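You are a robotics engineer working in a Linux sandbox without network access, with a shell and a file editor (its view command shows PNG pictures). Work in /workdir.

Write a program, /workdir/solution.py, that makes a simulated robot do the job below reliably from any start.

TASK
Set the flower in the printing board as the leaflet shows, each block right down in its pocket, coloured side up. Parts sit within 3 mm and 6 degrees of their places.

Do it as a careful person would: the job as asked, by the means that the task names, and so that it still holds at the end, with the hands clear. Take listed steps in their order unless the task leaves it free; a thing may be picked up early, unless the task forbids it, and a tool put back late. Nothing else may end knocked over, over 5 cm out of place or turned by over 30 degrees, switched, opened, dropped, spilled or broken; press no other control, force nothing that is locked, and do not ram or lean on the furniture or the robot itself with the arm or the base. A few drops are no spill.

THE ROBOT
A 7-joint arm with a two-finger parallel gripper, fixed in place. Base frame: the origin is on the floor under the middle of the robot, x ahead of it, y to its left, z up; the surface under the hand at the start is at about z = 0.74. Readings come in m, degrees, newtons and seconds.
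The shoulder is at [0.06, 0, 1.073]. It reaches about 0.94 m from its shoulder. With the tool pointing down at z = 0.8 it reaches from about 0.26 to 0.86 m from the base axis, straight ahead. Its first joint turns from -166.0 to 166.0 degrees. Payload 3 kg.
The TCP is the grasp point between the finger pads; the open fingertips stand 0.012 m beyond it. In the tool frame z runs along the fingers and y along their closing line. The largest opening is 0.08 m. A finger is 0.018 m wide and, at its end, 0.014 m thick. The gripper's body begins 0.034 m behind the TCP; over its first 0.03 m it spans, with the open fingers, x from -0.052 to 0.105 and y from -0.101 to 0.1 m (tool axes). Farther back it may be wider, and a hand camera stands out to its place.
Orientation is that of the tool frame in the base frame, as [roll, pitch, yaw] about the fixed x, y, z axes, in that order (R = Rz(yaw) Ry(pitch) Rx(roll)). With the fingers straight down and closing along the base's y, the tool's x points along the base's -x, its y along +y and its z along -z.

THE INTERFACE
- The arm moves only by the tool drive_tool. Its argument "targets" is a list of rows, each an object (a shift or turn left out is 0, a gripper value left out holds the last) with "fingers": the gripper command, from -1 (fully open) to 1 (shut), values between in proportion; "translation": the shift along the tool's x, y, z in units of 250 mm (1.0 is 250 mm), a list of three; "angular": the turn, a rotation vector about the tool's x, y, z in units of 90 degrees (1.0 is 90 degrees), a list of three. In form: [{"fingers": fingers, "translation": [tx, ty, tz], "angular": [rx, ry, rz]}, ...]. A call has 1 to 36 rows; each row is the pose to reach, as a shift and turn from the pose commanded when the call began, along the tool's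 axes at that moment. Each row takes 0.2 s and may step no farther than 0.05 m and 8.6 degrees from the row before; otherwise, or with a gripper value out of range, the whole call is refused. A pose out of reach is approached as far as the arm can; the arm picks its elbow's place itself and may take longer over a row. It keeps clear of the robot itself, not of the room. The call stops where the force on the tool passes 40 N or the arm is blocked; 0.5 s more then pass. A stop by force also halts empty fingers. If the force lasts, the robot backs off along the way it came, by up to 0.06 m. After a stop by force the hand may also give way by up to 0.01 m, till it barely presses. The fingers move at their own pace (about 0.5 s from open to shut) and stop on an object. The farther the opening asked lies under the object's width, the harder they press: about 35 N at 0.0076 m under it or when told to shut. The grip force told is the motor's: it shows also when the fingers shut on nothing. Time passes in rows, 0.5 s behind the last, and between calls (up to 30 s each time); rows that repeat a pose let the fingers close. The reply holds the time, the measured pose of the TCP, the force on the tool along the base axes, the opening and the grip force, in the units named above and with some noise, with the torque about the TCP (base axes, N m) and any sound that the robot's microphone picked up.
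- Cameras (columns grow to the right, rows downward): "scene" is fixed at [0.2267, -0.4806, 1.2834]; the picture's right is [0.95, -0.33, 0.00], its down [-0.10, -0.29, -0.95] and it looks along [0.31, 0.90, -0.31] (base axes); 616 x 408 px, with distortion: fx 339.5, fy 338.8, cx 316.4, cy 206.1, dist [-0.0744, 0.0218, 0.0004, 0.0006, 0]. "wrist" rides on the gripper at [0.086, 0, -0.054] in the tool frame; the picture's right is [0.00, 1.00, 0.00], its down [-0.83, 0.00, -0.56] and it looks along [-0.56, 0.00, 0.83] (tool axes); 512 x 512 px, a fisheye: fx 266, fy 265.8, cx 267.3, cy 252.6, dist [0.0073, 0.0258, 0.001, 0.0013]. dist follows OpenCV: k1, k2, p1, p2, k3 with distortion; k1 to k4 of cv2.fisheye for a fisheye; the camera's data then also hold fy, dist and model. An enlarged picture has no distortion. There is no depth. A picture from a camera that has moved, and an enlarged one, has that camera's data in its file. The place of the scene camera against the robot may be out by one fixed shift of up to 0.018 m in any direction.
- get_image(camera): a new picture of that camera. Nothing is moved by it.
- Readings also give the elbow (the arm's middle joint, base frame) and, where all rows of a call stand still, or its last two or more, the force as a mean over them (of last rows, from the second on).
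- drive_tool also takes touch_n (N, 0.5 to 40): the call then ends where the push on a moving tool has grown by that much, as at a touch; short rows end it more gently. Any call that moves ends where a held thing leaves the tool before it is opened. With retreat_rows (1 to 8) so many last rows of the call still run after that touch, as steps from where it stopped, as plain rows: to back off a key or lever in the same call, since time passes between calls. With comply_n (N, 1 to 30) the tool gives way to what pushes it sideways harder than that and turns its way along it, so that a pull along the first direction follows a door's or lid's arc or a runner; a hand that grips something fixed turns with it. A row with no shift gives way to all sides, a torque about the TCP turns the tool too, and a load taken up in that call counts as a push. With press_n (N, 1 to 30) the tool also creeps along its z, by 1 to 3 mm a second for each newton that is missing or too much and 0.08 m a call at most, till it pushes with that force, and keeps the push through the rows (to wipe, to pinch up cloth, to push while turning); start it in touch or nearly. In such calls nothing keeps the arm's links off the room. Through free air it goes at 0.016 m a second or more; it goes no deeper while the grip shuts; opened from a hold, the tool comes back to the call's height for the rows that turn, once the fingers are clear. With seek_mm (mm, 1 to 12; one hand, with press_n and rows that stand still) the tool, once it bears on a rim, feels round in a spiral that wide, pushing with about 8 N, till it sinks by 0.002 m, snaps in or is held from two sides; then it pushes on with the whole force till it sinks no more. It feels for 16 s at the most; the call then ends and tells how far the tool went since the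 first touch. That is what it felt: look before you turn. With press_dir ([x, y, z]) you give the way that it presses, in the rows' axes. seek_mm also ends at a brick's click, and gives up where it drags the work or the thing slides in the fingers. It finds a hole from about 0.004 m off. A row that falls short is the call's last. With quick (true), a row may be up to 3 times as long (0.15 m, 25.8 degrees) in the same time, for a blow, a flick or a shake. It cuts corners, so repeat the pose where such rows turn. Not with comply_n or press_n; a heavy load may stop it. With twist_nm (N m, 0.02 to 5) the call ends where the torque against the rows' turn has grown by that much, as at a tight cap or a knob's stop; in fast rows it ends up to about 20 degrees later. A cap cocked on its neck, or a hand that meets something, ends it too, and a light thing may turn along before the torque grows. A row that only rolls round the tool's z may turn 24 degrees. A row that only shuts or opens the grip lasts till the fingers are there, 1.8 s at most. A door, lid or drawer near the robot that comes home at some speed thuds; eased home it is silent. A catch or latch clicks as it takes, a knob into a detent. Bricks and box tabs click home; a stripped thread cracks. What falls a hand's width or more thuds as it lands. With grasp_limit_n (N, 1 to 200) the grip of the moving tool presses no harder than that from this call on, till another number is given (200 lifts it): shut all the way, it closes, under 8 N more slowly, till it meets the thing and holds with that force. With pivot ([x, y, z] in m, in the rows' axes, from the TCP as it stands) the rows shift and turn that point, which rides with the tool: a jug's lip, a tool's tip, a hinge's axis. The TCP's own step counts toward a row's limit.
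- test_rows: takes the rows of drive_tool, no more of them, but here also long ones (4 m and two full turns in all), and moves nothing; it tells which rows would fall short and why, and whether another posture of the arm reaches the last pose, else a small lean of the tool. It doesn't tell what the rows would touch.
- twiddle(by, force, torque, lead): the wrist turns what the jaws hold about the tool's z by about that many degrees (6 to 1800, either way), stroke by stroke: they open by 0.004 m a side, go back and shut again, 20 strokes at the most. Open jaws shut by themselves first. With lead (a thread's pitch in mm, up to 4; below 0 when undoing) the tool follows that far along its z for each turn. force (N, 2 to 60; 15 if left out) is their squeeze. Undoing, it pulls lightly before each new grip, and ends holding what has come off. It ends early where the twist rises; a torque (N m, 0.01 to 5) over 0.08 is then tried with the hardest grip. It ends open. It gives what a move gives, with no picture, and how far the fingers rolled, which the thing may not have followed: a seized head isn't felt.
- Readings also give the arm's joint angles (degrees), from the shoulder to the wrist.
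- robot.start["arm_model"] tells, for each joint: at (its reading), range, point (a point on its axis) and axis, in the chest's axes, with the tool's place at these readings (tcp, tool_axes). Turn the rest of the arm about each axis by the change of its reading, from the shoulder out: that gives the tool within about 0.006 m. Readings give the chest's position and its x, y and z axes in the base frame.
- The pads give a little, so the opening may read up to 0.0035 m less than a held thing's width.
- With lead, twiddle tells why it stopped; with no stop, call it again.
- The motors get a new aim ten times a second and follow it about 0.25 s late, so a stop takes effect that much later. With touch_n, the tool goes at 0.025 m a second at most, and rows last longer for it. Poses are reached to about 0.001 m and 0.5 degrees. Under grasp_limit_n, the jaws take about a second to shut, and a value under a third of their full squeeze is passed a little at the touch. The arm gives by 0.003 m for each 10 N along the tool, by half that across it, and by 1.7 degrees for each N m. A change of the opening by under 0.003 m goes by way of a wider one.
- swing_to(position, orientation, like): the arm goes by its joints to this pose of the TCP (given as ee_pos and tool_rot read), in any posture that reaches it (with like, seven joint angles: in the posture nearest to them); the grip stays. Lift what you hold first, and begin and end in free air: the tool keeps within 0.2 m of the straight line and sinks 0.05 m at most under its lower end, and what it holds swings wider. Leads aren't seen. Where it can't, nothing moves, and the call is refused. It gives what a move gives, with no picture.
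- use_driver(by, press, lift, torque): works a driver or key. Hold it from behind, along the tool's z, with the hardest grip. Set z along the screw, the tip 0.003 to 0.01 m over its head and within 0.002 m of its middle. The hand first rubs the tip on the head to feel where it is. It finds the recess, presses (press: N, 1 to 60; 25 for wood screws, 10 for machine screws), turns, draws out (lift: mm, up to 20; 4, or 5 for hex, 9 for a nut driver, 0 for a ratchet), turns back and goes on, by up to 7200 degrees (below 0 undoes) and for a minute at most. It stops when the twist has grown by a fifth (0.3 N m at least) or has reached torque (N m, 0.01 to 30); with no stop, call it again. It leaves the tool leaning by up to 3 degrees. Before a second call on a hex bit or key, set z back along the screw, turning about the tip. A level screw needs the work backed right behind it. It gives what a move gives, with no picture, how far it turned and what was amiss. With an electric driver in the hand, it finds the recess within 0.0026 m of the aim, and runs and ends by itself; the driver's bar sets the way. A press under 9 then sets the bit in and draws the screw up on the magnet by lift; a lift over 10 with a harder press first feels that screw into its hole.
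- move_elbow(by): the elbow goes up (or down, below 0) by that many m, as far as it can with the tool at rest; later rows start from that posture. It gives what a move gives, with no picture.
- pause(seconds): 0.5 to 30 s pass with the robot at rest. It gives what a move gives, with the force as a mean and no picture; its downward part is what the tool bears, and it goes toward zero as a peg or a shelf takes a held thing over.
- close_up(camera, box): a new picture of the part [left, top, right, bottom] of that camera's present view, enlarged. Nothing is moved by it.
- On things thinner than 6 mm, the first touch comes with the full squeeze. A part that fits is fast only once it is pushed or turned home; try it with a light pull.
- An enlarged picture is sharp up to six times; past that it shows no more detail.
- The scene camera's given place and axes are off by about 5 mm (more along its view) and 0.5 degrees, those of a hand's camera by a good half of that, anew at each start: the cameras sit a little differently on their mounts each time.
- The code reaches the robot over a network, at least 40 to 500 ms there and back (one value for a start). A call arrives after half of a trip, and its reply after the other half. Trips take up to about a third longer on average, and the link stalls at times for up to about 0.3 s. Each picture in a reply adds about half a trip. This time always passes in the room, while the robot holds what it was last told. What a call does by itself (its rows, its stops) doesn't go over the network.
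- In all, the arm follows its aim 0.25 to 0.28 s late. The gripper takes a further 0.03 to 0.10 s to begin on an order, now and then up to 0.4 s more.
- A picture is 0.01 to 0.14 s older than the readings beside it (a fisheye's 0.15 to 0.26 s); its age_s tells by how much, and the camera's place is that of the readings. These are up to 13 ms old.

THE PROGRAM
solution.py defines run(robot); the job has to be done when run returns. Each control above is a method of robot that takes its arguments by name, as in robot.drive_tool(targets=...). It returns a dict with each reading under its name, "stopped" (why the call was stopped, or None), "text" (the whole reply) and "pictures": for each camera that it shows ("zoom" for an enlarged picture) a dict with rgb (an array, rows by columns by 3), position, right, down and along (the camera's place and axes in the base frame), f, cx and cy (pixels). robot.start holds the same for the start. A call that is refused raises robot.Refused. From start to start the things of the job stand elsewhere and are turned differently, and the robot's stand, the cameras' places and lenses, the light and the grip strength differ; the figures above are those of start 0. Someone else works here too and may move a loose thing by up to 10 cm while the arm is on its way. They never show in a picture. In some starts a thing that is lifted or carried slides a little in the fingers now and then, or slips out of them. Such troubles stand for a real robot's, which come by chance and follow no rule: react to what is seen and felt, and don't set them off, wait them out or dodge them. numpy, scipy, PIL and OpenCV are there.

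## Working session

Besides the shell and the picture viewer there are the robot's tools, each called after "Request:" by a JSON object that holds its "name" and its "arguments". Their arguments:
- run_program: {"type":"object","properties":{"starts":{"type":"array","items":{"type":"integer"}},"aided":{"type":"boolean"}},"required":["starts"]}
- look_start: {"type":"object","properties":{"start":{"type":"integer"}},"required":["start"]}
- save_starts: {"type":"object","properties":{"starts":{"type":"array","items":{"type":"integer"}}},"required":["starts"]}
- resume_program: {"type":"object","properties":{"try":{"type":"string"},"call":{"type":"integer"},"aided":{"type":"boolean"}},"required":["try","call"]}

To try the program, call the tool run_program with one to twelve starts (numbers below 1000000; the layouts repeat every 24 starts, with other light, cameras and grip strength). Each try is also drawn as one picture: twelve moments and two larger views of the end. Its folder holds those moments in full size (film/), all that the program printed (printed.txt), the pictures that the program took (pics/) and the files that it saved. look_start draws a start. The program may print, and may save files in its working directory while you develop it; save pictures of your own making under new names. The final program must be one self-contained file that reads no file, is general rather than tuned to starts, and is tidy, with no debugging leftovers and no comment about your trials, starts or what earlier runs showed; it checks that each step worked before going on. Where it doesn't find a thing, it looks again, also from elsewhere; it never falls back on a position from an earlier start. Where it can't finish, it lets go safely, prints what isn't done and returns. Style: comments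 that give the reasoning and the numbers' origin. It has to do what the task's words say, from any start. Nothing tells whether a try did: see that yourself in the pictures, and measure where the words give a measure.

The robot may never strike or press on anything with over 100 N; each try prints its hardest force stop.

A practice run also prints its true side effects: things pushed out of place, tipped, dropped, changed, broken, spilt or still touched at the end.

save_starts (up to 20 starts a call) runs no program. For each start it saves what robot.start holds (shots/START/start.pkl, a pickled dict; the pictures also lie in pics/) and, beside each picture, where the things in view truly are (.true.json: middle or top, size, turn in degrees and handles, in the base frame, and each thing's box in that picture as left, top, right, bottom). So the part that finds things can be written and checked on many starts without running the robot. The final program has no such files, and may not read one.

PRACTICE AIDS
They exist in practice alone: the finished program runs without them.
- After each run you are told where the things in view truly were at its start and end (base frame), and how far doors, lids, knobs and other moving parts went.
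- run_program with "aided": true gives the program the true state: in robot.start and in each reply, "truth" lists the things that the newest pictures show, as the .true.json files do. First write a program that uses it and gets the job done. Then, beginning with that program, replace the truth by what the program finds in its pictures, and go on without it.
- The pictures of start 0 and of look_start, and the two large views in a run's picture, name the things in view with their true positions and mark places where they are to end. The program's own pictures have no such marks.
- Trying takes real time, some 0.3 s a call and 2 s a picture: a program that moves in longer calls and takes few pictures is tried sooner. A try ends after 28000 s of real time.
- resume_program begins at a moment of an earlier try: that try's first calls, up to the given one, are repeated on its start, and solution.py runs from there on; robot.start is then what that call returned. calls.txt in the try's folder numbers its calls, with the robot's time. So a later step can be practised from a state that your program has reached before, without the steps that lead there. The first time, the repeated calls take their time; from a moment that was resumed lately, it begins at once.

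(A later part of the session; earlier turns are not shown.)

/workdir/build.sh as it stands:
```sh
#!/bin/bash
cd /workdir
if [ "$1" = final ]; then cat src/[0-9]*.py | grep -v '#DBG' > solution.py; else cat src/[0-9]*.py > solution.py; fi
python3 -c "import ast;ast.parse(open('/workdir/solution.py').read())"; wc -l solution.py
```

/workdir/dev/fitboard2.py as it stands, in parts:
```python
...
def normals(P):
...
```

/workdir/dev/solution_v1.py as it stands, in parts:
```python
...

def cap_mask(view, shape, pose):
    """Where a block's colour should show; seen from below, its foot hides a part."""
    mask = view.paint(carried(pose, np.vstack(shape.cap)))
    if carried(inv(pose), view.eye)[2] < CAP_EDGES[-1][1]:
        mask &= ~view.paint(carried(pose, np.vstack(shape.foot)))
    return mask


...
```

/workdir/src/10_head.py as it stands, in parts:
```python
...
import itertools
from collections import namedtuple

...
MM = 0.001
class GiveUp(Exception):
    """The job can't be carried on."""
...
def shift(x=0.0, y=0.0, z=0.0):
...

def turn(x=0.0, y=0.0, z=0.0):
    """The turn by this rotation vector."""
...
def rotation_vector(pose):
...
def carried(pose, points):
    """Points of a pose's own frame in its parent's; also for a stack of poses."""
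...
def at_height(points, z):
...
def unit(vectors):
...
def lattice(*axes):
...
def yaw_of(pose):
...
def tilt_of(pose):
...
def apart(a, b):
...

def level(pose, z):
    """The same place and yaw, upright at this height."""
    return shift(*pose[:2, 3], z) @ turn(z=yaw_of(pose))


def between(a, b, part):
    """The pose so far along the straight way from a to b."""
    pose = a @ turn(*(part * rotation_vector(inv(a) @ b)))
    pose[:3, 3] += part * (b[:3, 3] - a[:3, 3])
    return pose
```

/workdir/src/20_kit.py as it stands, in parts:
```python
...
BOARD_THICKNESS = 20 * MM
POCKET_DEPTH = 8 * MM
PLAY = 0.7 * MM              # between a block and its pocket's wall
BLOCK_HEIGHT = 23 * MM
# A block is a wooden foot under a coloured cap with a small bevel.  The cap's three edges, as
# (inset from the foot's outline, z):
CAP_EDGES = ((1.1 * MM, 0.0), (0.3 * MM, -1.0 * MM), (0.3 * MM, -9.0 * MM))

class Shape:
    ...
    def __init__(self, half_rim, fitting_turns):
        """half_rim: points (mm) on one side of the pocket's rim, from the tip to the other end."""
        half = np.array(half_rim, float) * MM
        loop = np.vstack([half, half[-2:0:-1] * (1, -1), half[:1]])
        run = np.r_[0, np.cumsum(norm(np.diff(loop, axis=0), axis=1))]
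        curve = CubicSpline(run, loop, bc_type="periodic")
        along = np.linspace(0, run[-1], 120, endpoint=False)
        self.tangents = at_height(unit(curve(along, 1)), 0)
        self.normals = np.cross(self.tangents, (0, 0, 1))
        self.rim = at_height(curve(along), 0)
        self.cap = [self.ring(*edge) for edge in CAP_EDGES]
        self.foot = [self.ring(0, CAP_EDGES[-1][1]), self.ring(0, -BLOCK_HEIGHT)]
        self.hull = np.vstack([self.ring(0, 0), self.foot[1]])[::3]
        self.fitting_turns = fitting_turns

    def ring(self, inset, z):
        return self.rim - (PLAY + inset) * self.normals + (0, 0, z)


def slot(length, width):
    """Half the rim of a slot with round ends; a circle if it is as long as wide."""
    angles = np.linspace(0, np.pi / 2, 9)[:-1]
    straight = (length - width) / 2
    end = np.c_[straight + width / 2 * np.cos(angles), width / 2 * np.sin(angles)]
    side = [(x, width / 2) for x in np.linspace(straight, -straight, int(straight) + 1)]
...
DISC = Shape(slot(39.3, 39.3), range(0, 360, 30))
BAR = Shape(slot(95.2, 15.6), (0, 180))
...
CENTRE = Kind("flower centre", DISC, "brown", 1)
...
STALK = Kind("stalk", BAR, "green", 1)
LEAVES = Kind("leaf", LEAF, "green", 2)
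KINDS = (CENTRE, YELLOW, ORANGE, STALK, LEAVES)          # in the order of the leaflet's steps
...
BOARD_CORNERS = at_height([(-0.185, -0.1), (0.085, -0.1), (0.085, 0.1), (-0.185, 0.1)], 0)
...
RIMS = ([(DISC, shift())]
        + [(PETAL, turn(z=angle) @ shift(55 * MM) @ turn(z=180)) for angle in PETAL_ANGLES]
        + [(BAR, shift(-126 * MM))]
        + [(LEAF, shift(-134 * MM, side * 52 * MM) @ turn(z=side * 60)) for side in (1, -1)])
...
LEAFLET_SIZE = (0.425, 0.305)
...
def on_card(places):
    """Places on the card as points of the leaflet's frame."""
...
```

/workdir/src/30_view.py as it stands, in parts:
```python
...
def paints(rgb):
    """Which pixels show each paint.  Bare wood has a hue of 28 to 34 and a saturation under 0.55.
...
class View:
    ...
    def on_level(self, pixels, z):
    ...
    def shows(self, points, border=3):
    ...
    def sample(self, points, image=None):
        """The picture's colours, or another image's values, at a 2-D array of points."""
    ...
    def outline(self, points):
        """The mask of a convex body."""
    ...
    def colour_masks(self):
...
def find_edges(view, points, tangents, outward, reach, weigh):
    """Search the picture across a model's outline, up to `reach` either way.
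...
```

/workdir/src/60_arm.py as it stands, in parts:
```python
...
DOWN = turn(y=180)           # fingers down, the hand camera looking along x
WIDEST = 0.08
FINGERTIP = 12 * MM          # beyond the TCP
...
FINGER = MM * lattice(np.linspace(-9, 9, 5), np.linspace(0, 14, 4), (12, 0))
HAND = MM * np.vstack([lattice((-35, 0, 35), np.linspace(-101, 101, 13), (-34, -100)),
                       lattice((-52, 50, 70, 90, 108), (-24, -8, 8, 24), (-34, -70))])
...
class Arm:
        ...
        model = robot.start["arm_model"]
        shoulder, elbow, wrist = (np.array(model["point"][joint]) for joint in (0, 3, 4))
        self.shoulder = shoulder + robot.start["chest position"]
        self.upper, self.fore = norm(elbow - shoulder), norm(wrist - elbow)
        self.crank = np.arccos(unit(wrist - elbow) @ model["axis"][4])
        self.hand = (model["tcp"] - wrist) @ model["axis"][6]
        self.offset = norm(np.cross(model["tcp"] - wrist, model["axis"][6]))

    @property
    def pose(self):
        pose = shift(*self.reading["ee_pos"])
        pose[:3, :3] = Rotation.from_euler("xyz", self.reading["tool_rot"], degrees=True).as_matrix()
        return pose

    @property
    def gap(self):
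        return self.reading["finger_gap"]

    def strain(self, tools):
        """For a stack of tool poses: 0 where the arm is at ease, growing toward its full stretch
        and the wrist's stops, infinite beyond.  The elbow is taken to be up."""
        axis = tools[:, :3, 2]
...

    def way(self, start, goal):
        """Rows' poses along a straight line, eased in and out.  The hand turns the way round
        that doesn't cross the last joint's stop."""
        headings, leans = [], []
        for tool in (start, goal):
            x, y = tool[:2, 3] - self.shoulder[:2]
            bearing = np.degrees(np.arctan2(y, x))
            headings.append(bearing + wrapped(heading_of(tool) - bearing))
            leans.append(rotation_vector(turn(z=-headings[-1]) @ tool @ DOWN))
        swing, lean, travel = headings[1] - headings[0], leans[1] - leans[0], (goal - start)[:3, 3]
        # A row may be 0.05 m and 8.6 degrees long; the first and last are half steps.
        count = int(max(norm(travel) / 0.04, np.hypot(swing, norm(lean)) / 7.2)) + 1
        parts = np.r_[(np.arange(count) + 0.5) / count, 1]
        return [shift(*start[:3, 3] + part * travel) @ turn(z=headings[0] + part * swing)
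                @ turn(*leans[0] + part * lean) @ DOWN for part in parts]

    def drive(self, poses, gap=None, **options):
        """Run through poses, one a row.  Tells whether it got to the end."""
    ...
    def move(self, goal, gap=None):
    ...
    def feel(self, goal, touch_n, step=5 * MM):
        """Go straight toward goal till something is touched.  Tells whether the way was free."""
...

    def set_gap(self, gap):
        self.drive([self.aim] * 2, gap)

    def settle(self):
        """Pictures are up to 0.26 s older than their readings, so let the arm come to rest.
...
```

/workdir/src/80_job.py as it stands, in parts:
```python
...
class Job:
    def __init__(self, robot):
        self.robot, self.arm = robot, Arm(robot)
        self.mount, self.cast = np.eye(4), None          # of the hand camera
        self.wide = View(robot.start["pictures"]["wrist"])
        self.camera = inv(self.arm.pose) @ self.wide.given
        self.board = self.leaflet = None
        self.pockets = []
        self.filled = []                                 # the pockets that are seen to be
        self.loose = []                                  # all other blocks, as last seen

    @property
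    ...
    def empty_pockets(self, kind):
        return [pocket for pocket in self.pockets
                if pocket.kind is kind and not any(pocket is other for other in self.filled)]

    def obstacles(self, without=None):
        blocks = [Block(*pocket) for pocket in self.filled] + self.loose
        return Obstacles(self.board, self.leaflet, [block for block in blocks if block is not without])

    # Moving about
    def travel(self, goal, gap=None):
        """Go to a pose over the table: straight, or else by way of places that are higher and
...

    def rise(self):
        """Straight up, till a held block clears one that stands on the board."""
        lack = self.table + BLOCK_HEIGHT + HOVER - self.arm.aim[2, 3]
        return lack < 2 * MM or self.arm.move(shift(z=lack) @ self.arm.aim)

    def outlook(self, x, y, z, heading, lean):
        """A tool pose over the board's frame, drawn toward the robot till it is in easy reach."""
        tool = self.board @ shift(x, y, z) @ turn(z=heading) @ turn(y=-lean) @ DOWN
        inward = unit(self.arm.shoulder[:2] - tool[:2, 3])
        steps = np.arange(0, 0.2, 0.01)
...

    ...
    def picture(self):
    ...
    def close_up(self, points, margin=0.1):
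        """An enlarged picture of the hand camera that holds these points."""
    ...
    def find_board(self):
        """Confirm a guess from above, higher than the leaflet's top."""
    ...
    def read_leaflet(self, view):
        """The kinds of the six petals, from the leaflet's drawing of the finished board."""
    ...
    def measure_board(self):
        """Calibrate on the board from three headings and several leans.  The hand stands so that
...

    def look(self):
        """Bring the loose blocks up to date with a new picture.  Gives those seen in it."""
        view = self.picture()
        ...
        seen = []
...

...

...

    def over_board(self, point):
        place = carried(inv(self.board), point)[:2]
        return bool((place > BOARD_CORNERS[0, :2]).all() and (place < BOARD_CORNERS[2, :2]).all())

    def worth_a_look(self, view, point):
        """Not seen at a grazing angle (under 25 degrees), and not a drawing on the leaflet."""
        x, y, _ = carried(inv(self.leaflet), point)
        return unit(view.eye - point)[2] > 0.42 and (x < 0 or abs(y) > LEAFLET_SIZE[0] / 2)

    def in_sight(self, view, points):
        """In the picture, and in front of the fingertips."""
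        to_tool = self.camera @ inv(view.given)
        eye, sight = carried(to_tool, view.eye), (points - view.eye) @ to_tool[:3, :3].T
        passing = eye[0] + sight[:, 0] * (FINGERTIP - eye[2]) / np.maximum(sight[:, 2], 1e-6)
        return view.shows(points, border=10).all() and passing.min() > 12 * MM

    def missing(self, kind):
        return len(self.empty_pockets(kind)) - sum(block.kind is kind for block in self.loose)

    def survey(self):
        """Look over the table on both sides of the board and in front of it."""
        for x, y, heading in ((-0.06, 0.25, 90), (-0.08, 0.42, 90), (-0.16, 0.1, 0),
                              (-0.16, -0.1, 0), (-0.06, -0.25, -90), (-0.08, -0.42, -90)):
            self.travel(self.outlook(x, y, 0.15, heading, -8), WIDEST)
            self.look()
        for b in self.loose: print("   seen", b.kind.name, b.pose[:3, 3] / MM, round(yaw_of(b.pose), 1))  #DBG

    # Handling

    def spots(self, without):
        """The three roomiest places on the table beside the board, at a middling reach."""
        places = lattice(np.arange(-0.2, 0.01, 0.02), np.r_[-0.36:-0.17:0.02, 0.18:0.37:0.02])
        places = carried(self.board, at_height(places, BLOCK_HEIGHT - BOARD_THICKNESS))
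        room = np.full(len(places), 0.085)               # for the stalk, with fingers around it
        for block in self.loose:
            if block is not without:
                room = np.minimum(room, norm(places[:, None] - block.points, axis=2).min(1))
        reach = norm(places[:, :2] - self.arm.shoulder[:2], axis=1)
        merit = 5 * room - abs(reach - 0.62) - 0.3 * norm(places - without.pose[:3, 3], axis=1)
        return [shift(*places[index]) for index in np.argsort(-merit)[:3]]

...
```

View /tmp/m.png

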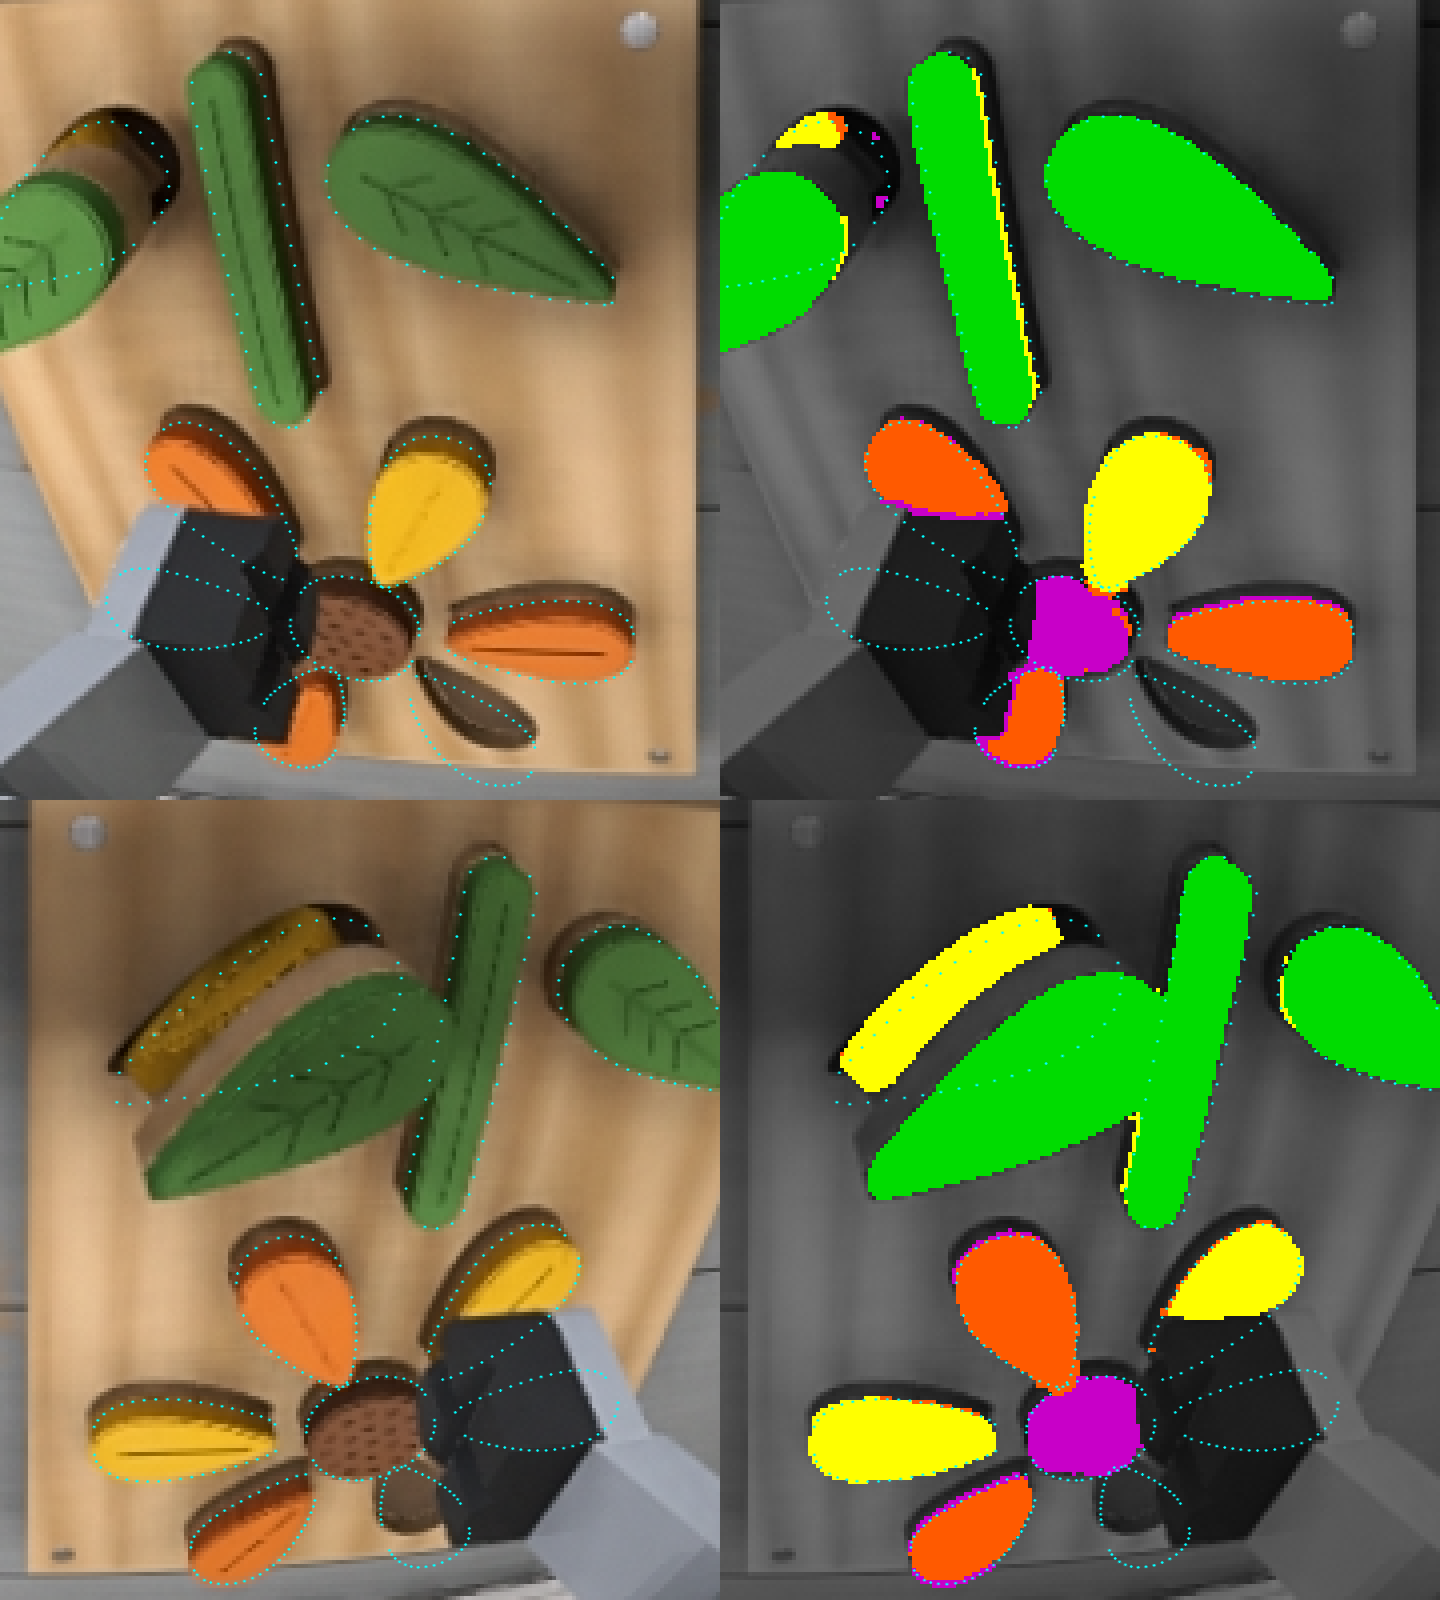

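```bash
cd /workdir; python3 - <<'EOF'
p='src/10_head.py'; s=open(p).read()
a=s.index('def level('); b=s.index('def between')
s=s[:a]+s[b:]
open(p,'w').write(s)
p='src/20_kit.py'; s=open(p).read()
s=s.replace("CAP_EDGES = ((1.1 * MM, 0.0), (0.3 * MM, -1.0 * MM), (0.3 * MM, -9.0 * MM))","CAP_EDGES = ((0.7 * MM, 0.0), (0.0, -0.7 * MM), (0.0, -CAP_HEIGHT))")
s=s.replace("BLOCK_HEIGHT = 23 * MM\n","BLOCK_HEIGHT = 23 * MM\nCAP_HEIGHT = 8 * MM\n")
s=s.replace("self.ring(0, CAP_EDGES[-1][1])","self.ring(0, -CAP_HEIGHT)")
s=s.replace('''        self.fitting_turns = fitting_turns
''','''        self.fitting_turns = fitting_turns
        # The painted surface in pieces: their middles, and normals that are as long as their areas.
        cell, edge = 4 * MM, np.float32(self.cap[1][:, :2])
        top = [place for place in cell * lattice(*[np.arange(-12.5, 13)] * 2)
               if cv2.pointPolygonTest(edge, tuple(place), False) > 0]
        self.skin = np.vstack([at_height(top, 0), self.ring(0, -0.2 * CAP_HEIGHT)[::4],
                               self.ring(0, -0.8 * CAP_HEIGHT)[2::4]])
        self.areas = np.vstack([[(0, 0, cv2.contourArea(edge) / len(top))] * len(top),
                                *(self.normals[first::4] * along[4] * CAP_HEIGHT / 2 for first in (0, 2))])
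        self.middle = at_height(np.mean(top, 0), -BLOCK_HEIGHT / 2)      # its centre of mass
''')
open(p,'w').write(s)
EOF
cat > src/50_blocks.py <<'EOF'
# -------------------------------------------------------------------------------- the blocks

class Block:
    def __init__(self, kind, pose, fallen=False):
        self.kind, self.pose = kind, pose
        self.fallen = fallen                             # anything but upright on the table

    @property
    def points(self):
        return carried(self.pose, self.kind.shape.hull)

    @property
    def middle(self):
        return carried(self.pose, self.kind.shape.middle)


def cap_mask(view, shape, pose):
    """Where a block's paint should show; seen from below, its foot hides a part."""
    mask = view.outline(carried(pose, np.vstack(shape.cap)))
    if carried(inv(pose), view.eye)[2] < -CAP_HEIGHT:
        mask &= ~view.outline(carried(pose, np.vstack(shape.foot)))
    return mask


def cap_border(shape, eye):
    """The border of the paint as seen from eye, in the block's frame: points, tangents and
    outward directions.  An edge is on it where just one of its painted faces is in sight."""
    up = np.array([0.0, 0.0, 1.0])
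    faces = (up, shape.normals + up, shape.normals)                      # top, bevel, wall
    visible = [((eye - ring) * face).sum(1) > 0 for ring, face in zip(shape.cap, faces)]
    chosen = np.concatenate([visible[0] != visible[1], visible[1] != visible[2], visible[2]])
    lower = np.sign(eye[2] + CAP_HEIGHT) * shape.normals - up
    return (np.vstack(shape.cap)[chosen], np.vstack([shape.tangents] * 3)[chosen],
            np.vstack([faces[1], faces[1], lower])[chosen])


LEVEL, FREE = [0, 1, 5], [0, 1, 2, 3, 4, 5]              # which of a pose's six numbers may change


def fit_block(views, kind, pose, free, reaches):
    """Draw a block's model onto the border of its paint, searching less far (mm) each round.
    Gives the pose and the share of the border that then lies on an edge."""
    def leaving_paint(inner, outer):
        return paints(inner)[kind.colour] & ~paints(outer)[kind.colour]

    if kind.shape is DISC:                               # its turn doesn't show
        free = [axis for axis in free if axis != 5]
    for reach in reaches:
        slopes, misses, total = [], [], 0
        for view in views:
            eye, axes = carried(inv(pose), view.eye), pose[:3, :3]
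            points, tangents, outward = cap_border(kind.shape, eye)
            if len(points) < 10:
                continue
            found, planes = find_edges(view, carried(pose, points), tangents @ axes.T,
                                       outward @ axes.T, reach * MM, leaving_paint)
            planes, total = planes @ axes, total + len(points)
            slopes.append(np.c_[planes, np.radians(np.cross(points[found], planes)) / MM][:, free])
            misses.append(((points[found] - eye) * planes).sum(1) / MM)
        if sum(map(len, misses)) < 20:
            return pose, 0.0
        slopes, misses, change = np.vstack(slopes), np.concatenate(misses), np.zeros(6)
        for scale in reach * np.array([1, 0.5, 0.25, 0.15, 0.15]):       # outliers count ever less
            weighted = slopes.T / (1 + ((misses + slopes @ change[free]) / scale) ** 2)
            change[free] = -np.linalg.solve(weighted @ slopes + 0.01 * reach ** 2 * np.eye(len(free)),
                                            weighted @ misses)
        pose = pose @ shift(*MM * change[:3]) @ turn(*change[3:])
    return pose, (abs(misses + slopes @ change[free]) < 0.6 * reaches[-1]).sum() / total


def search_pose(sights, shape, guess, shift_spread, turn_spread):
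    """The pose, about so far from a guess, whose painted faces cover most of the paint and least
    else.  sights: views, each with an image that is 1 on the paint, -1 off it and 0 where hidden.
    Many poses are scattered, and the best scattered again ever more narrowly."""
    random = np.random.default_rng(0)
    sights = [(view, cv2.GaussianBlur(np.float32(image), (0, 0), 1.5)) for view, image in sights]
    poses, count = guess[None], 2400
    for stage in range(9):
        steps = np.tile(np.eye(4), (count, 1, 1))
        steps[:, :3, 3] = random.normal(0, shift_spread, (count, 3))
        steps[:, :3, :3] = Rotation.from_rotvec(random.normal(0, turn_spread, (count, 3)),
                                                degrees=True).as_matrix()
        poses = np.concatenate([poses, np.resize(poses, steps.shape) @ steps])
        points, areas = carried(poses, shape.skin), shape.areas @ poses[:, :3, :3].swapaxes(1, 2)
        scores = sum((np.maximum((areas * unit(view.eye - points)).sum(2), 0)
                      * view.sample(points, image)).sum(1) / norm(view.eye - poses[:, :3, 3], axis=1) ** 2
                     for view, image in sights)
        poses = poses[np.argsort(-scores)[:120 // (stage + 1)]]
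        shift_spread, turn_spread = 0.7 * min(shift_spread, 4 * MM), 0.7 * min(turn_spread, 18)
    return poses[0]


def patches(view, mask, z):
    """The mask's solid patches that could be a cap or a part of one (a cap shows 2 to 25 square
    cm): (patch, its middle if it is at height z)."""
    mask = cv2.morphologyEx(np.uint8(mask), cv2.MORPH_CLOSE, np.ones((3, 3)))
    mask = cv2.morphologyEx(mask, cv2.MORPH_OPEN, np.ones((3, 3)))
    for contour in cv2.findContours(mask, cv2.RETR_EXTERNAL, cv2.CHAIN_APPROX_NONE)[0]:
        patch = cv2.drawContours(np.zeros_like(mask), [contour], 0, 1, -1).astype(bool)
        moments = cv2.moments(np.float32(view.on_level(contour, z)[:, :2] / MM))
        if patch.sum() > 40 and 120 < moments["m00"] < 6000 and mask[patch].mean() > 0.6:
            yield patch, at_height(MM * np.array([moments["m10"], moments["m01"]]) / moments["m00"], z)


def upright_block(view, colour, patch, middle):
    """The upright block that explains a patch of paint with its top at middle, or None."""
    def overlap(kind, pose):
        mask = cap_mask(view, kind.shape, pose)
        return (mask & patch).sum() / (mask | patch).sum()

    # The patch holds the cap's near wall too, so its middle lies half way down the cap.
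    sight = middle - view.eye
    place = shift(*(middle - sight * CAP_HEIGHT / 2 / sight[2])[:2], middle[2])
    tries = [(kind, place @ turn(z=yaw) @ shift(-kind.shape.middle[0]))
             for kind in KINDS if kind.colour == colour
             for yaw in range(0, 360 // len(kind.shape.fitting_turns), 12)]
    kind, rough = max(tries, key=lambda t: overlap(*t))
    if overlap(kind, rough) < 0.45:
        return None
    pose, agreed = max((fit_block([view], kind, rough @ turn(z=yaw), LEVEL, (5, 3, 2, 1.5))
                        for yaw in (0, 180)), key=lambda fit: fit[1])
    return Block(kind, pose) if agreed > 0.7 and overlap(kind, pose) > 0.6 else None


def fallen_block(sights, kinds, place):
    """The block of these kinds that lies near a place in any pose, by several views; or None."""
    span = np.arange(-0.04, 0.041, 0.004)
    cube = place + lattice(span, span, span)
    paint = [view.sample(cube[None], cv2.GaussianBlur(np.float32(image > 0), (0, 0), 10))[0]
             for view, image in sights]
    guess = shift(*cube[np.prod(np.add(paint, 0.05), 0).argmax()])       # where all views see paint
    views, found = [view for view, _ in sights], []
    for kind, side in itertools.product(kinds, (0, 180)):
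        pose = search_pose(sights, kind.shape, guess @ turn(x=side), 6 * MM, 90)
        found.append((*fit_block(views, kind, pose, FREE, (3, 2, 1.5)), kind))
    pose, agreed, kind = max(found, key=lambda fit: fit[1])
    print("   fallen", kind.name, pose[:3, 3] / MM, pose[2, :3], [round(f[1], 2) for f in found])  #DBG
    if kind.shape is DISC:                               # let its x be level, as the others' is
        pose = pose @ turn(z=np.degrees(np.arctan2(-pose[2, 0], pose[2, 1])))
    return Block(kind, pose, fallen=True) if agreed > 0.5 else None


EOF
python3 - <<'EOF'
p='/workdir/src/60_arm.py'; s=open(p).read()
s=s.replace('''    def way(self, start, goal):''','''    @property
    def holding(self):
        """The motor's force shows on nothing too; the narrowest block is 14 mm wide."""
        return self.gap > 6 * MM and self.reading["grip_force"] > 3

    def way(self, start, goal):''')
s=s.replace('''        count = int(max(norm(travel) / 0.04, np.hypot''','''        count = int(max(norm(travel) / (0.02 if self.holding else 0.04), np.hypot''')
s=s.replace("the first and last are half steps.","the first and last are half steps.\n        # A block is carried at half speed, so that it doesn't tumble far should it slip out.")
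s=s.replace('''    def set_gap(self''','''    def seek(self):
        """Feel round on a rim for the pocket and press home, lightly enough not to slide the grip."""
        self.drive([self.aim] * 2, press_n=8, seek_mm=4, press_dir=(-self.aim[2, :3]).tolist())
        self.aim = self.pose

    def rise(self, height):
        return self.move(shift(z=height) @ self.aim)

    def set_gap(self''')
open(p,'w').write(s)
EOF
cat > src/70_plan.py <<'EOF'
# ---------------------------------------------------------------------------------- planning

HOVER = 0.05                 # from so far before a grip, the block is in mid picture
RELEASE = 6 * MM             # the fingers open by this much to let go among set blocks
DETOUR = 6                   # a second grip is worth a lean of 30 degrees, in the plans' costs

# The tool in the block's frame as it takes hold, and once the pads have squared the block up.
Grip = namedtuple("Grip", "taking holding width gap cost")
Plan = namedtuple("Plan", "cost block grip target pocket", defaults=[None] * 4)


def grips(shape, yaws, pitches, rolls=(0,), offsets=(0,), side=0):
    """Ways to take a block across its widest part, or so far along it; side is the angle by which
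    it has rolled over.  The fingertips go 12 mm down it, as 15 mm stand out of a pocket.  A yaw
    of 0 or 180 is square to it; a pitch, about the closing line, gains reach at no loss of hold;
    a roll is the last resort."""
    widest = shape.hull[shape.hull[:, 1] > shape.hull[:, 1].max() - 0.3 * MM, 0].mean()
    found = []
    for yaw, offset in itertools.product(yaws, offsets):
        frame = shift(widest + offset) @ turn(x=-side) @ turn(z=yaw)
        x, y, z = carried(inv(frame), shape.hull).T
        y = y[abs(x) < 10 * MM]                          # what lies between the 18 mm wide pads
        skew = 0 if shape is DISC else abs((yaw + 90) % 180 - 90)
        for pitch, roll in itertools.product(pitches, rolls):
            contact = frame @ shift(0, (y.max() + y.min()) / 2, z.max() + (abs(pitch) / 12 - 6) * MM)
            taking, holding = (contact @ turn(y=-pitch) @ turn(x=r) @ DOWN @ shift(z=-6 * MM)
                               for r in (roll, 0))
            cost = (pitch / 12) ** 2 + (roll / 4) ** 2 + min(skew / 15, 3) ** 2 + abs(offset) / 0.02
            for room, tightness in ((8 * MM, 0), (5 * MM, 0.3), (2.5 * MM, 1.5)):
                gap = np.ptp(y) + 2 * room + abs(roll) * 0.2 * MM
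                if gap <= WIDEST:
                    found.append(Grip(taking, holding, np.ptp(y), gap, cost + tightness))
    return found


class Obstacles:
    """A map of heights: the table, the board, blocks, and the leaflet with a margin of 12 mm."""
    CELL, HALF = 2 * MM, 700

    def __init__(self, board, leaflet, blocks):
        table = board[2, 3] - BOARD_THICKNESS
        self.heights = np.full((2 * self.HALF, 2 * self.HALF), table, np.float32)
        self.add(carried(board, BOARD_CORNERS))
        for block in blocks:
            self.add(block.points)
        width, height = LEAFLET_SIZE
        for x, _, z in on_card(lattice([0], np.arange(0, height + 0.01, 0.005))):
            slab = lattice((x - 12 * MM, 0.25), np.array([-1, 1]) * (width / 2 + 12 * MM), [z])
            self.add(carried(leaflet, slab))

    def cells(self, points):
        return np.int32(np.clip(np.round(points[..., :2] / self.CELL) + self.HALF, 0, 2 * self.HALF - 1))

    def add(self, points):
        hull = cv2.convexHull(self.cells(points))
        left, top, width, height = cv2.boundingRect(hull)
        part = self.heights[top:top + height, left:left + width]
        body = cv2.fillConvexPoly(np.zeros_like(part), hull - (left, top), float(points[:, 2].max()))
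        np.maximum(part, body, out=part)

    def room(self, points):
        """How far each set of points keeps above everything."""
        cells = self.cells(points)
        return (points[..., 2] - self.heights[cells[..., 1], cells[..., 0]]).min(-1)

    def allow(self, tools, gaps):
        """Which of these tool poses are free, with the fingers so far open."""
        finger = FINGER + np.multiply.outer(np.broadcast_to(gaps, len(tools)), [(0, 0.5, 0)])
        fingers = np.concatenate([finger, finger * (1, -1, 1)], 1)
        return (self.room(carried(tools, fingers)) > MM) & (self.room(carried(tools, HAND)) > 5 * MM)


class Planner:
    """Finds the easiest ways to move one block, toward these pockets, among the obstacles."""

    def __init__(self, arm, board, obstacles, block, pockets):
        self.arm, self.board, self.obstacles = arm, board, obstacles
        self.block, self.shape, self.pockets = block, block.kind.shape, pockets
        self.square = grips(self.shape, sorted({0, 180, *self.shape.fitting_turns}), range(-15, 26, 5))

    def effort(self, tools, gaps):
        return np.where(self.obstacles.allow(tools, gaps), self.arm.strain(tools), np.inf)

    def taking_costs(self, pose, choices):
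        return (self.effort(pose @ [grip.taking for grip in choices], [grip.gap for grip in choices])
                + [grip.cost for grip in choices])

    def best(self):
        _, y, z = self.block.pose[2, :3]
        rolled = np.degrees(np.arctan2(y, z))
        plans = [self.direct(self.block.pose)]
        if plans[0].cost > DETOUR:
            offsets = (0, -0.035, 0.035) if self.shape is BAR else (0,)
            choices = grips(self.shape, range(0, 360, 15), range(-20, 41, 10), range(-20, 21, 10), offsets)
            plans.append(self.detour(choices, *self.free_places()))
        if abs(rolled) > 45 and np.isinf(plans[-1].cost):
            side = 90 * round(rolled / 90)
            choices = grips(self.shape, (0, 180), range(-50, 51, 10), range(-30, 31, 10), side=side)
            plans.append(self.detour(choices, self.tipping_places(side), 0))
        return min(plans, key=lambda plan: plan.cost)

    def direct(self, pose):
        """Straight from this pose to a pocket."""
        choices, aim = self.square, self.arm.aim
        taking = pose @ [grip.taking for grip in choices]
        # Small costs for travel and turning make the choice stay put as the hand comes near.
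        costs = (self.taking_costs(pose, choices) + 2 * norm(taking[:, :2, 3] - aim[:2, 3], axis=1)
                 + 0.15 * norm(taking[:, :3, :3] - aim[:3, :3], axis=(1, 2)))
        best = Plan(np.inf)
        for pocket, angle in itertools.product(self.pockets, self.shape.fitting_turns):
            target = pocket.pose @ turn(z=angle)
            setting = target @ [grip.holding for grip in choices]
            total = (costs + self.effort(setting, [grip.width + RELEASE for grip in choices])
                     + 0.1 * norm(taking[:, :3, :3] - setting[:, :3, :3], axis=(1, 2)))
            if total.min() < best.cost:
                best = Plan(total.min(), self.block, choices[total.argmin()], target, pocket)
        return best

    def detour(self, choices, targets, onward):
        """With one of these grips to one of these poses, which have the onward costs."""
        costs = self.taking_costs(self.block.pose, choices)
        for index in np.argsort(costs)[:min(30, np.isfinite(costs).sum())]:
            plan = self.parking(choices[index], targets, onward)
            if np.isfinite(plan.cost):
                return plan._replace(cost=costs[index] + DETOUR)
        return Plan(np.inf)

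    def parking(self, grip, targets, onward):
        total = self.effort(targets @ grip.holding, WIDEST) + onward
        return Plan(total.min(), self.block, grip, targets[total.argmin()])

    def free_places(self):
        """Upright poses on bare table beside the board, and what it costs to go on from each."""
        places = lattice(np.arange(-0.2, 0.01, 0.02), np.r_[-0.4:-0.17:0.02, 0.18:0.41:0.02])
        places = carried(self.board, at_height(places, -BOARD_THICKNESS))
        around = lattice(*[np.arange(-0.06, 0.061, 0.005)] * 2, [0])     # for the open fingers
        crowded = self.obstacles.room(places[:, None] + around) < -MM
        reach = norm(places[:, :2] - self.arm.shoulder[:2], axis=1)
        cost = crowded + abs(reach - 0.6) + 0.3 * norm(places - self.block.middle, axis=1)
        targets = np.array([shift(*places[cost.argmin()]) @ shift(z=BLOCK_HEIGHT) @ turn(z=yaw)
                            for yaw in range(0, 360, 30)])
        return targets, [min(self.direct(target).cost, 20) + 0.1 * norm(target - self.block.pose)
                         for target in targets]

    def tipping_places(self, side):
        """The hand is too wide to stand a block up that has rolled over.  But laid foot outward
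        along the board's edge, with its middle 4 mm beyond, the block tips down the step by a
        quarter turn.  Near a corner, an end of it then sticks out for the next grip."""
        lying = turn(x=side) @ shift(*-self.shape.middle)
        lying[2, 3] -= carried(lying, self.shape.hull)[:, 2].min()
        targets = []
        for corner, yaw in itertools.product(BOARD_CORNERS, range(0, 360, 90)):
            across = abs(turn(z=yaw)[:3, 1])
            outward = np.sign(corner) * across
            pose = shift(*corner - 12 * MM * np.sign(corner) + 16 * MM * outward) @ turn(z=yaw) @ lying
            if corner[0] < 0 and pose[:3, 2] @ outward < 0.5:
                targets.append(self.board @ pose)
        return np.array(targets)


EOF
python3 - <<'EOF'
p='/workdir/src/80_job.py'; s=open(p).read()
a=s.index('    def rise(self)'); b=s.index('    def outlook')
s=s[:a]+s[b:]
s=s.replace('''        self.pockets = []
        self.filled = []                                 # the pockets that are seen to be
        self.loose = []                                  # all other blocks, as last seen
''','''        self.pockets = []                                # each as the block that is to sit in it
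        self.filled = []                                 # the pockets that are seen to be
        self.loose = []                                  # all other blocks, as last seen
''')
s=s.replace('''        return [pocket for pocket in self.pockets
                if pocket.kind is kind and not any(pocket is other for other in self.filled)]
''','''        return [pocket for pocket in self.pockets if pocket.kind is kind and pocket not in self.filled]

    def missing(self):
        """The kinds of which a block's place isn't known."""
        known = [block.kind for block in self.filled + self.loose]
        return [kind for kind in KINDS if known.count(kind) < kind.count]
''')
s=s.replace('''        blocks = [Block(*pocket) for pocket in self.filled] + self.loose
        return Obstacles(self.board, self.leaflet, [block for block in blocks if block is not without])
''','''        blocks = [block for block in self.filled + self.loose if block is not without]
        return Obstacles(self.board, self.leaflet, blocks)

    def planner(self, block, pockets):
        return Planner(self.arm, self.board, self.obstacles(without=block), block, pockets)
''')
s=s[:s.index('    def look(self)')]+'''    def over_board(self, point):
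        place = carried(inv(self.board), point)[:2]
        return bool((place > BOARD_CORNERS[0, :2]).all() and (place < BOARD_CORNERS[2, :2]).all())

    def worth_a_look(self, view, point):
        """Not seen at a grazing angle (under 25 degrees), and not a drawing on the leaflet."""
        x, y, _ = carried(inv(self.leaflet), point)
        return unit(view.eye - point)[2] > 0.42 and (x < 0 or abs(y) > LEAFLET_SIZE[0] / 2)

    def in_sight(self, view, block):
        """In the picture, and in front of the fingertips."""
        to_tool = self.camera @ inv(view.given)
        eye, sight = carried(to_tool, view.eye), (block.points - view.eye) @ to_tool[:3, :3].T
        passing = eye[0] + sight[:, 0] * (FINGERTIP - eye[2]) / np.maximum(sight[:, 2], 1e-6)
        clear = view.shows(block.points) & (passing > 10 * MM)
        return clear.mean() > 0.8 and self.worth_a_look(view, block.middle)

    def unexplained(self, view, blocks):
        """The paint in a picture, less that of these blocks."""
        masks = view.colour_masks()
        for block in blocks:
            known = np.uint8(cap_mask(view, block.kind.shape, block.pose))
            masks[block.kind.colour] &= cv2.dilate(known, np.ones((5, 5))) == 0
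        return masks

    def look(self):
        """Bring the loose blocks up to date with a new picture.  Gives those seen in it, and the
        colour and place of any paint that they don't explain."""
        view = self.picture()
        masks = view.colour_masks()
        seen, strays = [], []
        for block in [block for block in self.loose if self.in_sight(view, block)]:
            cap = cap_mask(view, block.kind.shape, block.pose)
            if (masks[block.kind.colour] & cap).sum() < 0.4 * cap.sum():
                print("   gone", block.kind.name, block.pose[:3, 3])  #DBG
                self.loose.remove(block)
            elif block.fallen:
                seen.append(block)
        fixed = self.filled + [block for block in self.loose if block.fallen]
        for colour, mask in self.unexplained(view, fixed).items():
            for patch, middle in patches(view, mask, self.table + BLOCK_HEIGHT):
                if self.worth_a_look(view, middle):
                    block = None if self.over_board(middle) else upright_block(view, colour, patch, middle)
                    if block:
                        seen.append(block)
                    else:
                        strays.append((patch.sum(), colour, middle))
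        self.loose = seen + [old for old in self.loose
                             if all(norm(old.middle - new.middle) > 0.015 for new in seen)]
        return seen, [stray[1:] for stray in sorted(strays, key=lambda stray: -stray[0])]

    def inspect(self, kinds, place):
        """Look at a place from three sides for a block of these kinds, all of one colour."""
        obstacles, sights, headings = self.obstacles(), [], []
        # From here the place is in the upper half of the picture, clear of the fingers.
        options = lattice(range(0, 360, 20), (0, 15, -15, 30), (0.07, 0.11, 0.15), (0.03, 0.08))
        tools = np.array([shift(*place) @ turn(z=heading) @ turn(y=-lean) @ shift(past, 0, height) @ DOWN
                          for heading, lean, height, past in options])
        costs = (np.where(obstacles.allow(tools, WIDEST), self.arm.strain(tools), np.inf)
                 + abs(options[:, 1:]) @ (0.03, 10, 10))
        for _ in range(3 if np.isfinite(costs.min()) else 0):
            alike = sum(np.cos(np.radians(options[:, 0] - heading) / 2) ** 4 for heading in headings)
            best = np.argmin(costs + 8 * alike + 0.2 * norm(tools - self.arm.aim, axis=(1, 2)))
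            headings.append(options[best, 0])
            self.travel(tools[best], WIDEST)
            view = self.picture()
            paint = self.unexplained(view, self.filled + self.loose)[kinds[0].colour]
            hidden = sum(view.outline(block.points) for block in self.filled + self.loose)
            sights.append((view, np.where(paint, 1, np.where(hidden, 0, -1))))
        block = fallen_block(sights, kinds, place) if sights else None
        import pickle; pickle.dump(([(v.rgb.astype("uint8"), v.given, i.astype("int8")) for v, i in sights], [k.name for k in kinds], place), open("inspect%d.pkl" % self.arm.reading["clock"], "wb"))  #DBG
        if block:
            pockets = [pocket for pocket in self.empty_pockets(block.kind) if seated(block.pose, pocket)]
            self.filled += pockets
            self.loose += [] if pockets else [block]

    def search(self, outlooks):
        """Look from one place after another till no block is missing.  Most are upright on the
        table and known at a glance; if that isn't enough, stray paint is looked at closely."""
        strays, inspected = [], []
        for outlook in outlooks:
            if self.missing():
                self.travel(self.outlook(*outlook), WIDEST)
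                strays += self.look()[1]
        for colour, place in strays:
            kinds = [kind for kind in self.missing() if kind.colour == colour]
            known = [block.middle for block in self.filled + self.loose if block.kind.colour == colour]
            if kinds and len(inspected) < 6 and all(norm(place - other) > 0.025 for other in known + inspected):
                print("   inspect", colour, place / MM)  #DBG
                inspected.append(place)
                self.inspect(kinds, place)

    def find_missing(self, near=None):
        """Search near a place first, then all over the table, then again from other sides."""
        if near is not None:
            x, y, _ = carried(inv(self.board), near)
            self.search([(min(x + 0.03, 0.03), y, 0.17, 0, 0)])
        self.search([(-0.06, 0.25, 0.15, 90, -8), (-0.08, 0.42, 0.15, 90, -8), (-0.16, 0.1, 0.15, 0, -8),
                     (-0.16, -0.1, 0.15, 0, -8), (-0.06, -0.25, 0.15, -90, -8),
                     (-0.08, -0.42, 0.15, -90, -8), (-0.02, 0, 0.17, 0, 10)])
        self.search([(x, y, 0.18, 0, 15) for x, side in ((-0.02, -1), (-0.22, 1))
                     for y in side * np.array([-0.5, -0.3, -0.1, 0.1, 0.3, 0.5])])
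        for b in self.loose: print("   seen", b.kind.name, b.pose[:3, 3] / MM, round(yaw_of(b.pose), 1))  #DBG

    def sits(self, pocket, view):
        """Whether an oblique close-up shows the right block level and right down in its pocket:
        a block that stood 2 mm proud would seem shifted by as much."""
        pose, agreed = fit_block([view], pocket.kind, pocket.pose, LEVEL, (2, 1.2))
        d = inv(pocket.pose) @ pose; print("   sits", d[:2, 3] / MM, round(yaw_of(d), 1), round(agreed, 2))  #DBG
        return agreed > 0.7 and seated(pose, pocket)

    # Handling

    def plan(self, kind):
        """What to do next in this step of the leaflet.  A block on the board goes first, as it
        may lie over a pocket; if its turn hasn't come, it is only set aside."""
        blocks = ([block for block in self.loose if self.over_board(block.middle)]
                  or [block for block in self.loose if block.kind is kind])
        plans = [self.planner(block, self.empty_pockets(kind) if block.kind is kind else []).best()
                 for block in blocks]
        return min(plans + [Plan(np.inf)], key=lambda plan: plan.cost)

    def approach(self, kind):
        """Come over a block and see it there, since it may have been moved.  Gives the plan."""
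        seen = []
        for _ in range(6):
            plan = self.plan(kind)
            if np.isinf(plan.cost):
                break
            hover = plan.block.pose @ plan.grip.taking @ shift(z=-HOVER)
            print("   plan", plan.block.kind.name, round(plan.cost, 2), "direct" if plan.pocket else "DETOUR %s" % plan.target[:3, 3], plan.block.pose[:3, 3] / MM, round(yaw_of(plan.block.pose), 1), "grip", np.round(Rotation.from_matrix((plan.grip.taking @ DOWN)[:3, :3]).as_euler("ZYX", degrees=True)), round(plan.grip.gap - plan.grip.width, 3))  #DBG
            near = plan.block in seen and apart(hover, self.arm.aim) < 0.03
            if self.travel(hover, plan.grip.gap) and near:
                return plan
            seen, _ = self.look()
            if plan.block in self.loose and plan.block not in seen:      # not as it was
                print("   not confirmed")  #DBG
                self.loose.remove(plan.block)
            if plan.block.kind in self.missing():
                self.find_missing(near=plan.block.middle)
        return None

    def take(self, plan):
        """Tells whether the block is then in the fingers as planned."""
        arm, tool = self.arm, plan.block.pose @ plan.grip.taking
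        if arm.feel(tool, touch_n=5) or apart(arm.pose, tool) < 4 * MM:
            arm.set_gap(0)
            print("   gripped", arm.gap, plan.grip.width, (arm.pose - tool)[:3, 3] / MM)  #DBG
            # The pads give by up to 3.5 mm; a block that is only set aside may be held any way.
            if arm.holding and (not plan.pocket or abs(arm.gap + MM - plan.grip.width) < 3 * MM):
                return True
        print("   NOT TAKEN", (arm.pose - tool)[:3, 3] / MM)  #DBG
        self.let_go(plan.grip.gap)
        return False

    def carry(self, plan):
        """Lift the block 15 mm above all that is on its way and bring it over its target.  Gives
        its pose in the tool's frame as seen there, since it may slide; None if that isn't seen."""
        arm, shape = self.arm, plan.block.kind.shape
        over = plan.target @ plan.grip.holding
        tools = np.array(arm.way(arm.aim, over))
        room = self.obstacles().room(carried(tools @ inv(plan.grip.holding), shape.hull))
        over[2, 3] = (tools[:, 2, 3] - room).max() + 15 * MM
        if arm.rise(max(over[2, 3] - arm.aim[2, 3], 0)) and self.travel(over):
            return self.held_pose(plan.block.kind, inv(plan.grip.holding))
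        return None

    def held_pose(self, kind, expected):
        self.arm.settle()
        if not self.arm.holding:
            return None
        tool = self.arm.pose
        view = self.close_up(carried(tool @ expected, kind.shape.hull), margin=0.25)
        pose, agreed = fit_block([view], kind, tool @ expected, FREE, (4, 2, 1, 0.7))
        if agreed < 0.8:
            print("   (held", agreed)  #DBG
            sight = (view, np.where(view.colour_masks()[kind.colour], 1, -1))
            slid = search_pose([sight], kind.shape, tool @ expected, 4 * MM, 8)
            pose, agreed = max((pose, agreed), fit_block([view], kind, slid, FREE, (2, 1, 0.7)),
                               key=lambda fit: fit[1])
        d = inv(expected) @ inv(tool) @ pose; print("   held", d[:3, 3] / MM, rotation_vector(d), round(agreed, 2))  #DBG
        return inv(tool) @ pose if agreed > 0.55 else None

    def insert(self, plan, held):
        """Feel the held block down to its pocket's floor.  Tells whether it is in the pocket."""
        arm = self.arm

        def tool_for(height):                            # of the block over the pocket's floor
            return shift(z=height) @ plan.target @ inv(held)

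        def height():
            return (arm.pose @ held - plan.target)[2, 3]

        for _ in range(3):
            if held is None or not arm.feel(tool_for(POCKET_DEPTH + 4 * MM), touch_n=3, step=3 * MM):
                break
            arm.feel(tool_for(-3 * MM), touch_n=3, step=MM)
            print("   down", (arm.pose @ held - plan.target)[:3, 3] / MM)  #DBG
            if arm.holding and height() > MM:            # the arm may miss by more than the play
                arm.seek()
                print("   sought", (arm.pose @ held - plan.target)[:3, 3] / MM)  #DBG
            if height() < POCKET_DEPTH / 3:
                return True
            arm.rise(0.015)
            held = self.held_pose(plan.block.kind, held)
        return False

    def let_go(self, gap):
        self.arm.set_gap(gap)
        self.arm.move(self.arm.aim @ shift(z=-HOVER))

    def set_down(self, plan, held):
        """Lower the block till it bears, and open wide so that it is free to settle."""
        tool = plan.target @ (plan.grip.holding if held is None else inv(held))
        if self.arm.feel(shift(z=6 * MM) @ tool, touch_n=3):
            self.arm.feel(shift(z=-10 * MM) @ tool, touch_n=2, step=MM)
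        self.let_go(WIDEST)

    def move_block(self, plan):
        """Carry a plan out, and find where the block is afterwards."""
        arm, pocket = self.arm, plan.pocket
        self.loose.remove(plan.block)
        if self.take(plan):
            held = self.carry(plan)
            if pocket and self.insert(plan, held):
                self.let_go(plan.grip.width + RELEASE)
                arm.settle()
                if self.sits(pocket, self.close_up(pocket.points)):
                    self.filled.append(pocket)
                    return
            elif pocket and arm.holding:                 # back to the table, for a new grip
                print("   NOT INSERTED")  #DBG
                planner = self.planner(plan.block, [pocket])
                plan = planner.parking(plan.grip, *planner.free_places())
                held = self.carry(plan)
            if arm.holding:
                self.set_down(plan, held)
        self.find_missing(near=arm.aim[:3, 3])

    def prepare(self):
        petals = self.read_leaflet(self.find_board())
        print("petals", [k.colour for k in petals])  #DBG
        self.measure_board()
        seat = shift(z=BLOCK_HEIGHT - POCKET_DEPTH)
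        self.pockets = [Block(kind, self.board @ pose @ seat)
                        for kind, (_, pose) in zip([CENTRE, *petals, STALK, LEAVES, LEAVES], RIMS)]
        import pickle; pickle.dump((self.board, self.mount, self.cast, self.leaflet, self.camera), open("cal.pkl", "wb"))  #DBG
        self.find_missing()

    def review(self):
        """With the hand well clear, see whether all blocks still sit."""
        self.travel(self.outlook(-0.1, 0, 0.17, 0, 15), WIDEST)
        self.arm.settle()
        view = self.close_up(np.vstack([pocket.points for pocket in self.pockets]), margin=0.03)
        self.filled = [pocket for pocket in self.pockets if self.sits(pocket, view)]
        self.loose = []
        self.find_missing(near=self.board[:3, 3])

    def work(self):
        self.prepare()
        tries = Counter()
        while len(self.filled) < len(self.pockets):
            kind = next(kind for kind in KINDS if self.empty_pockets(kind))
            tries[kind] += 1
            print("==", kind.name, self.arm.reading["clock"])  #DBG
            if tries[kind] > kind.count + 10:
                raise GiveUp(f"a {kind.name} doesn't go into its pocket")
            plan = self.approach(kind)
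            if not plan:                                 # look at everything afresh, once
                self.loose = []
                self.find_missing()
                plan = self.approach(kind)
            if plan:
                self.move_block(plan)
            elif self.empty_pockets(kind):
                raise GiveUp(f"no {kind.name} is found where it can be gripped")
            if len(self.filled) == len(self.pockets):
                self.review()
        print("filled", len(self.filled), self.arm.reading["clock"])  #DBG


'''
open(p,'w').write(s)
p='/workdir/src/10_head.py'; s=open(p).read()
s=s.replace('import namedtuple','import Counter, namedtuple'); open(p,'w').write(s)
p='/workdir/src/50_blocks.py'; s=open(p).read()
s=s.replace('''def cap_mask(''','''def seated(pose, pocket):
    """Within two thirds of the 3 mm and 6 degrees that are allowed.  Its walls see to the yaw."""
    return apart(pose, pocket.pose) < 2 * MM and tilt_of(pose) < 4


def cap_mask(''',1); open(p,'w').write(s)
EOF
./build.sh; cat > dev/show.sh <<'EOF'
#!/bin/bash
# brief log of a run
for r in "$@"; do echo "#### $r"; grep -v "^   seen\|^ *$\|sank and bears" /workdir/runs/${r}_*/printed.txt | cut -c1-${W:-150}; done
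EOF
chmod +x dev/show.sh
```

```text
1280 solution.py
```

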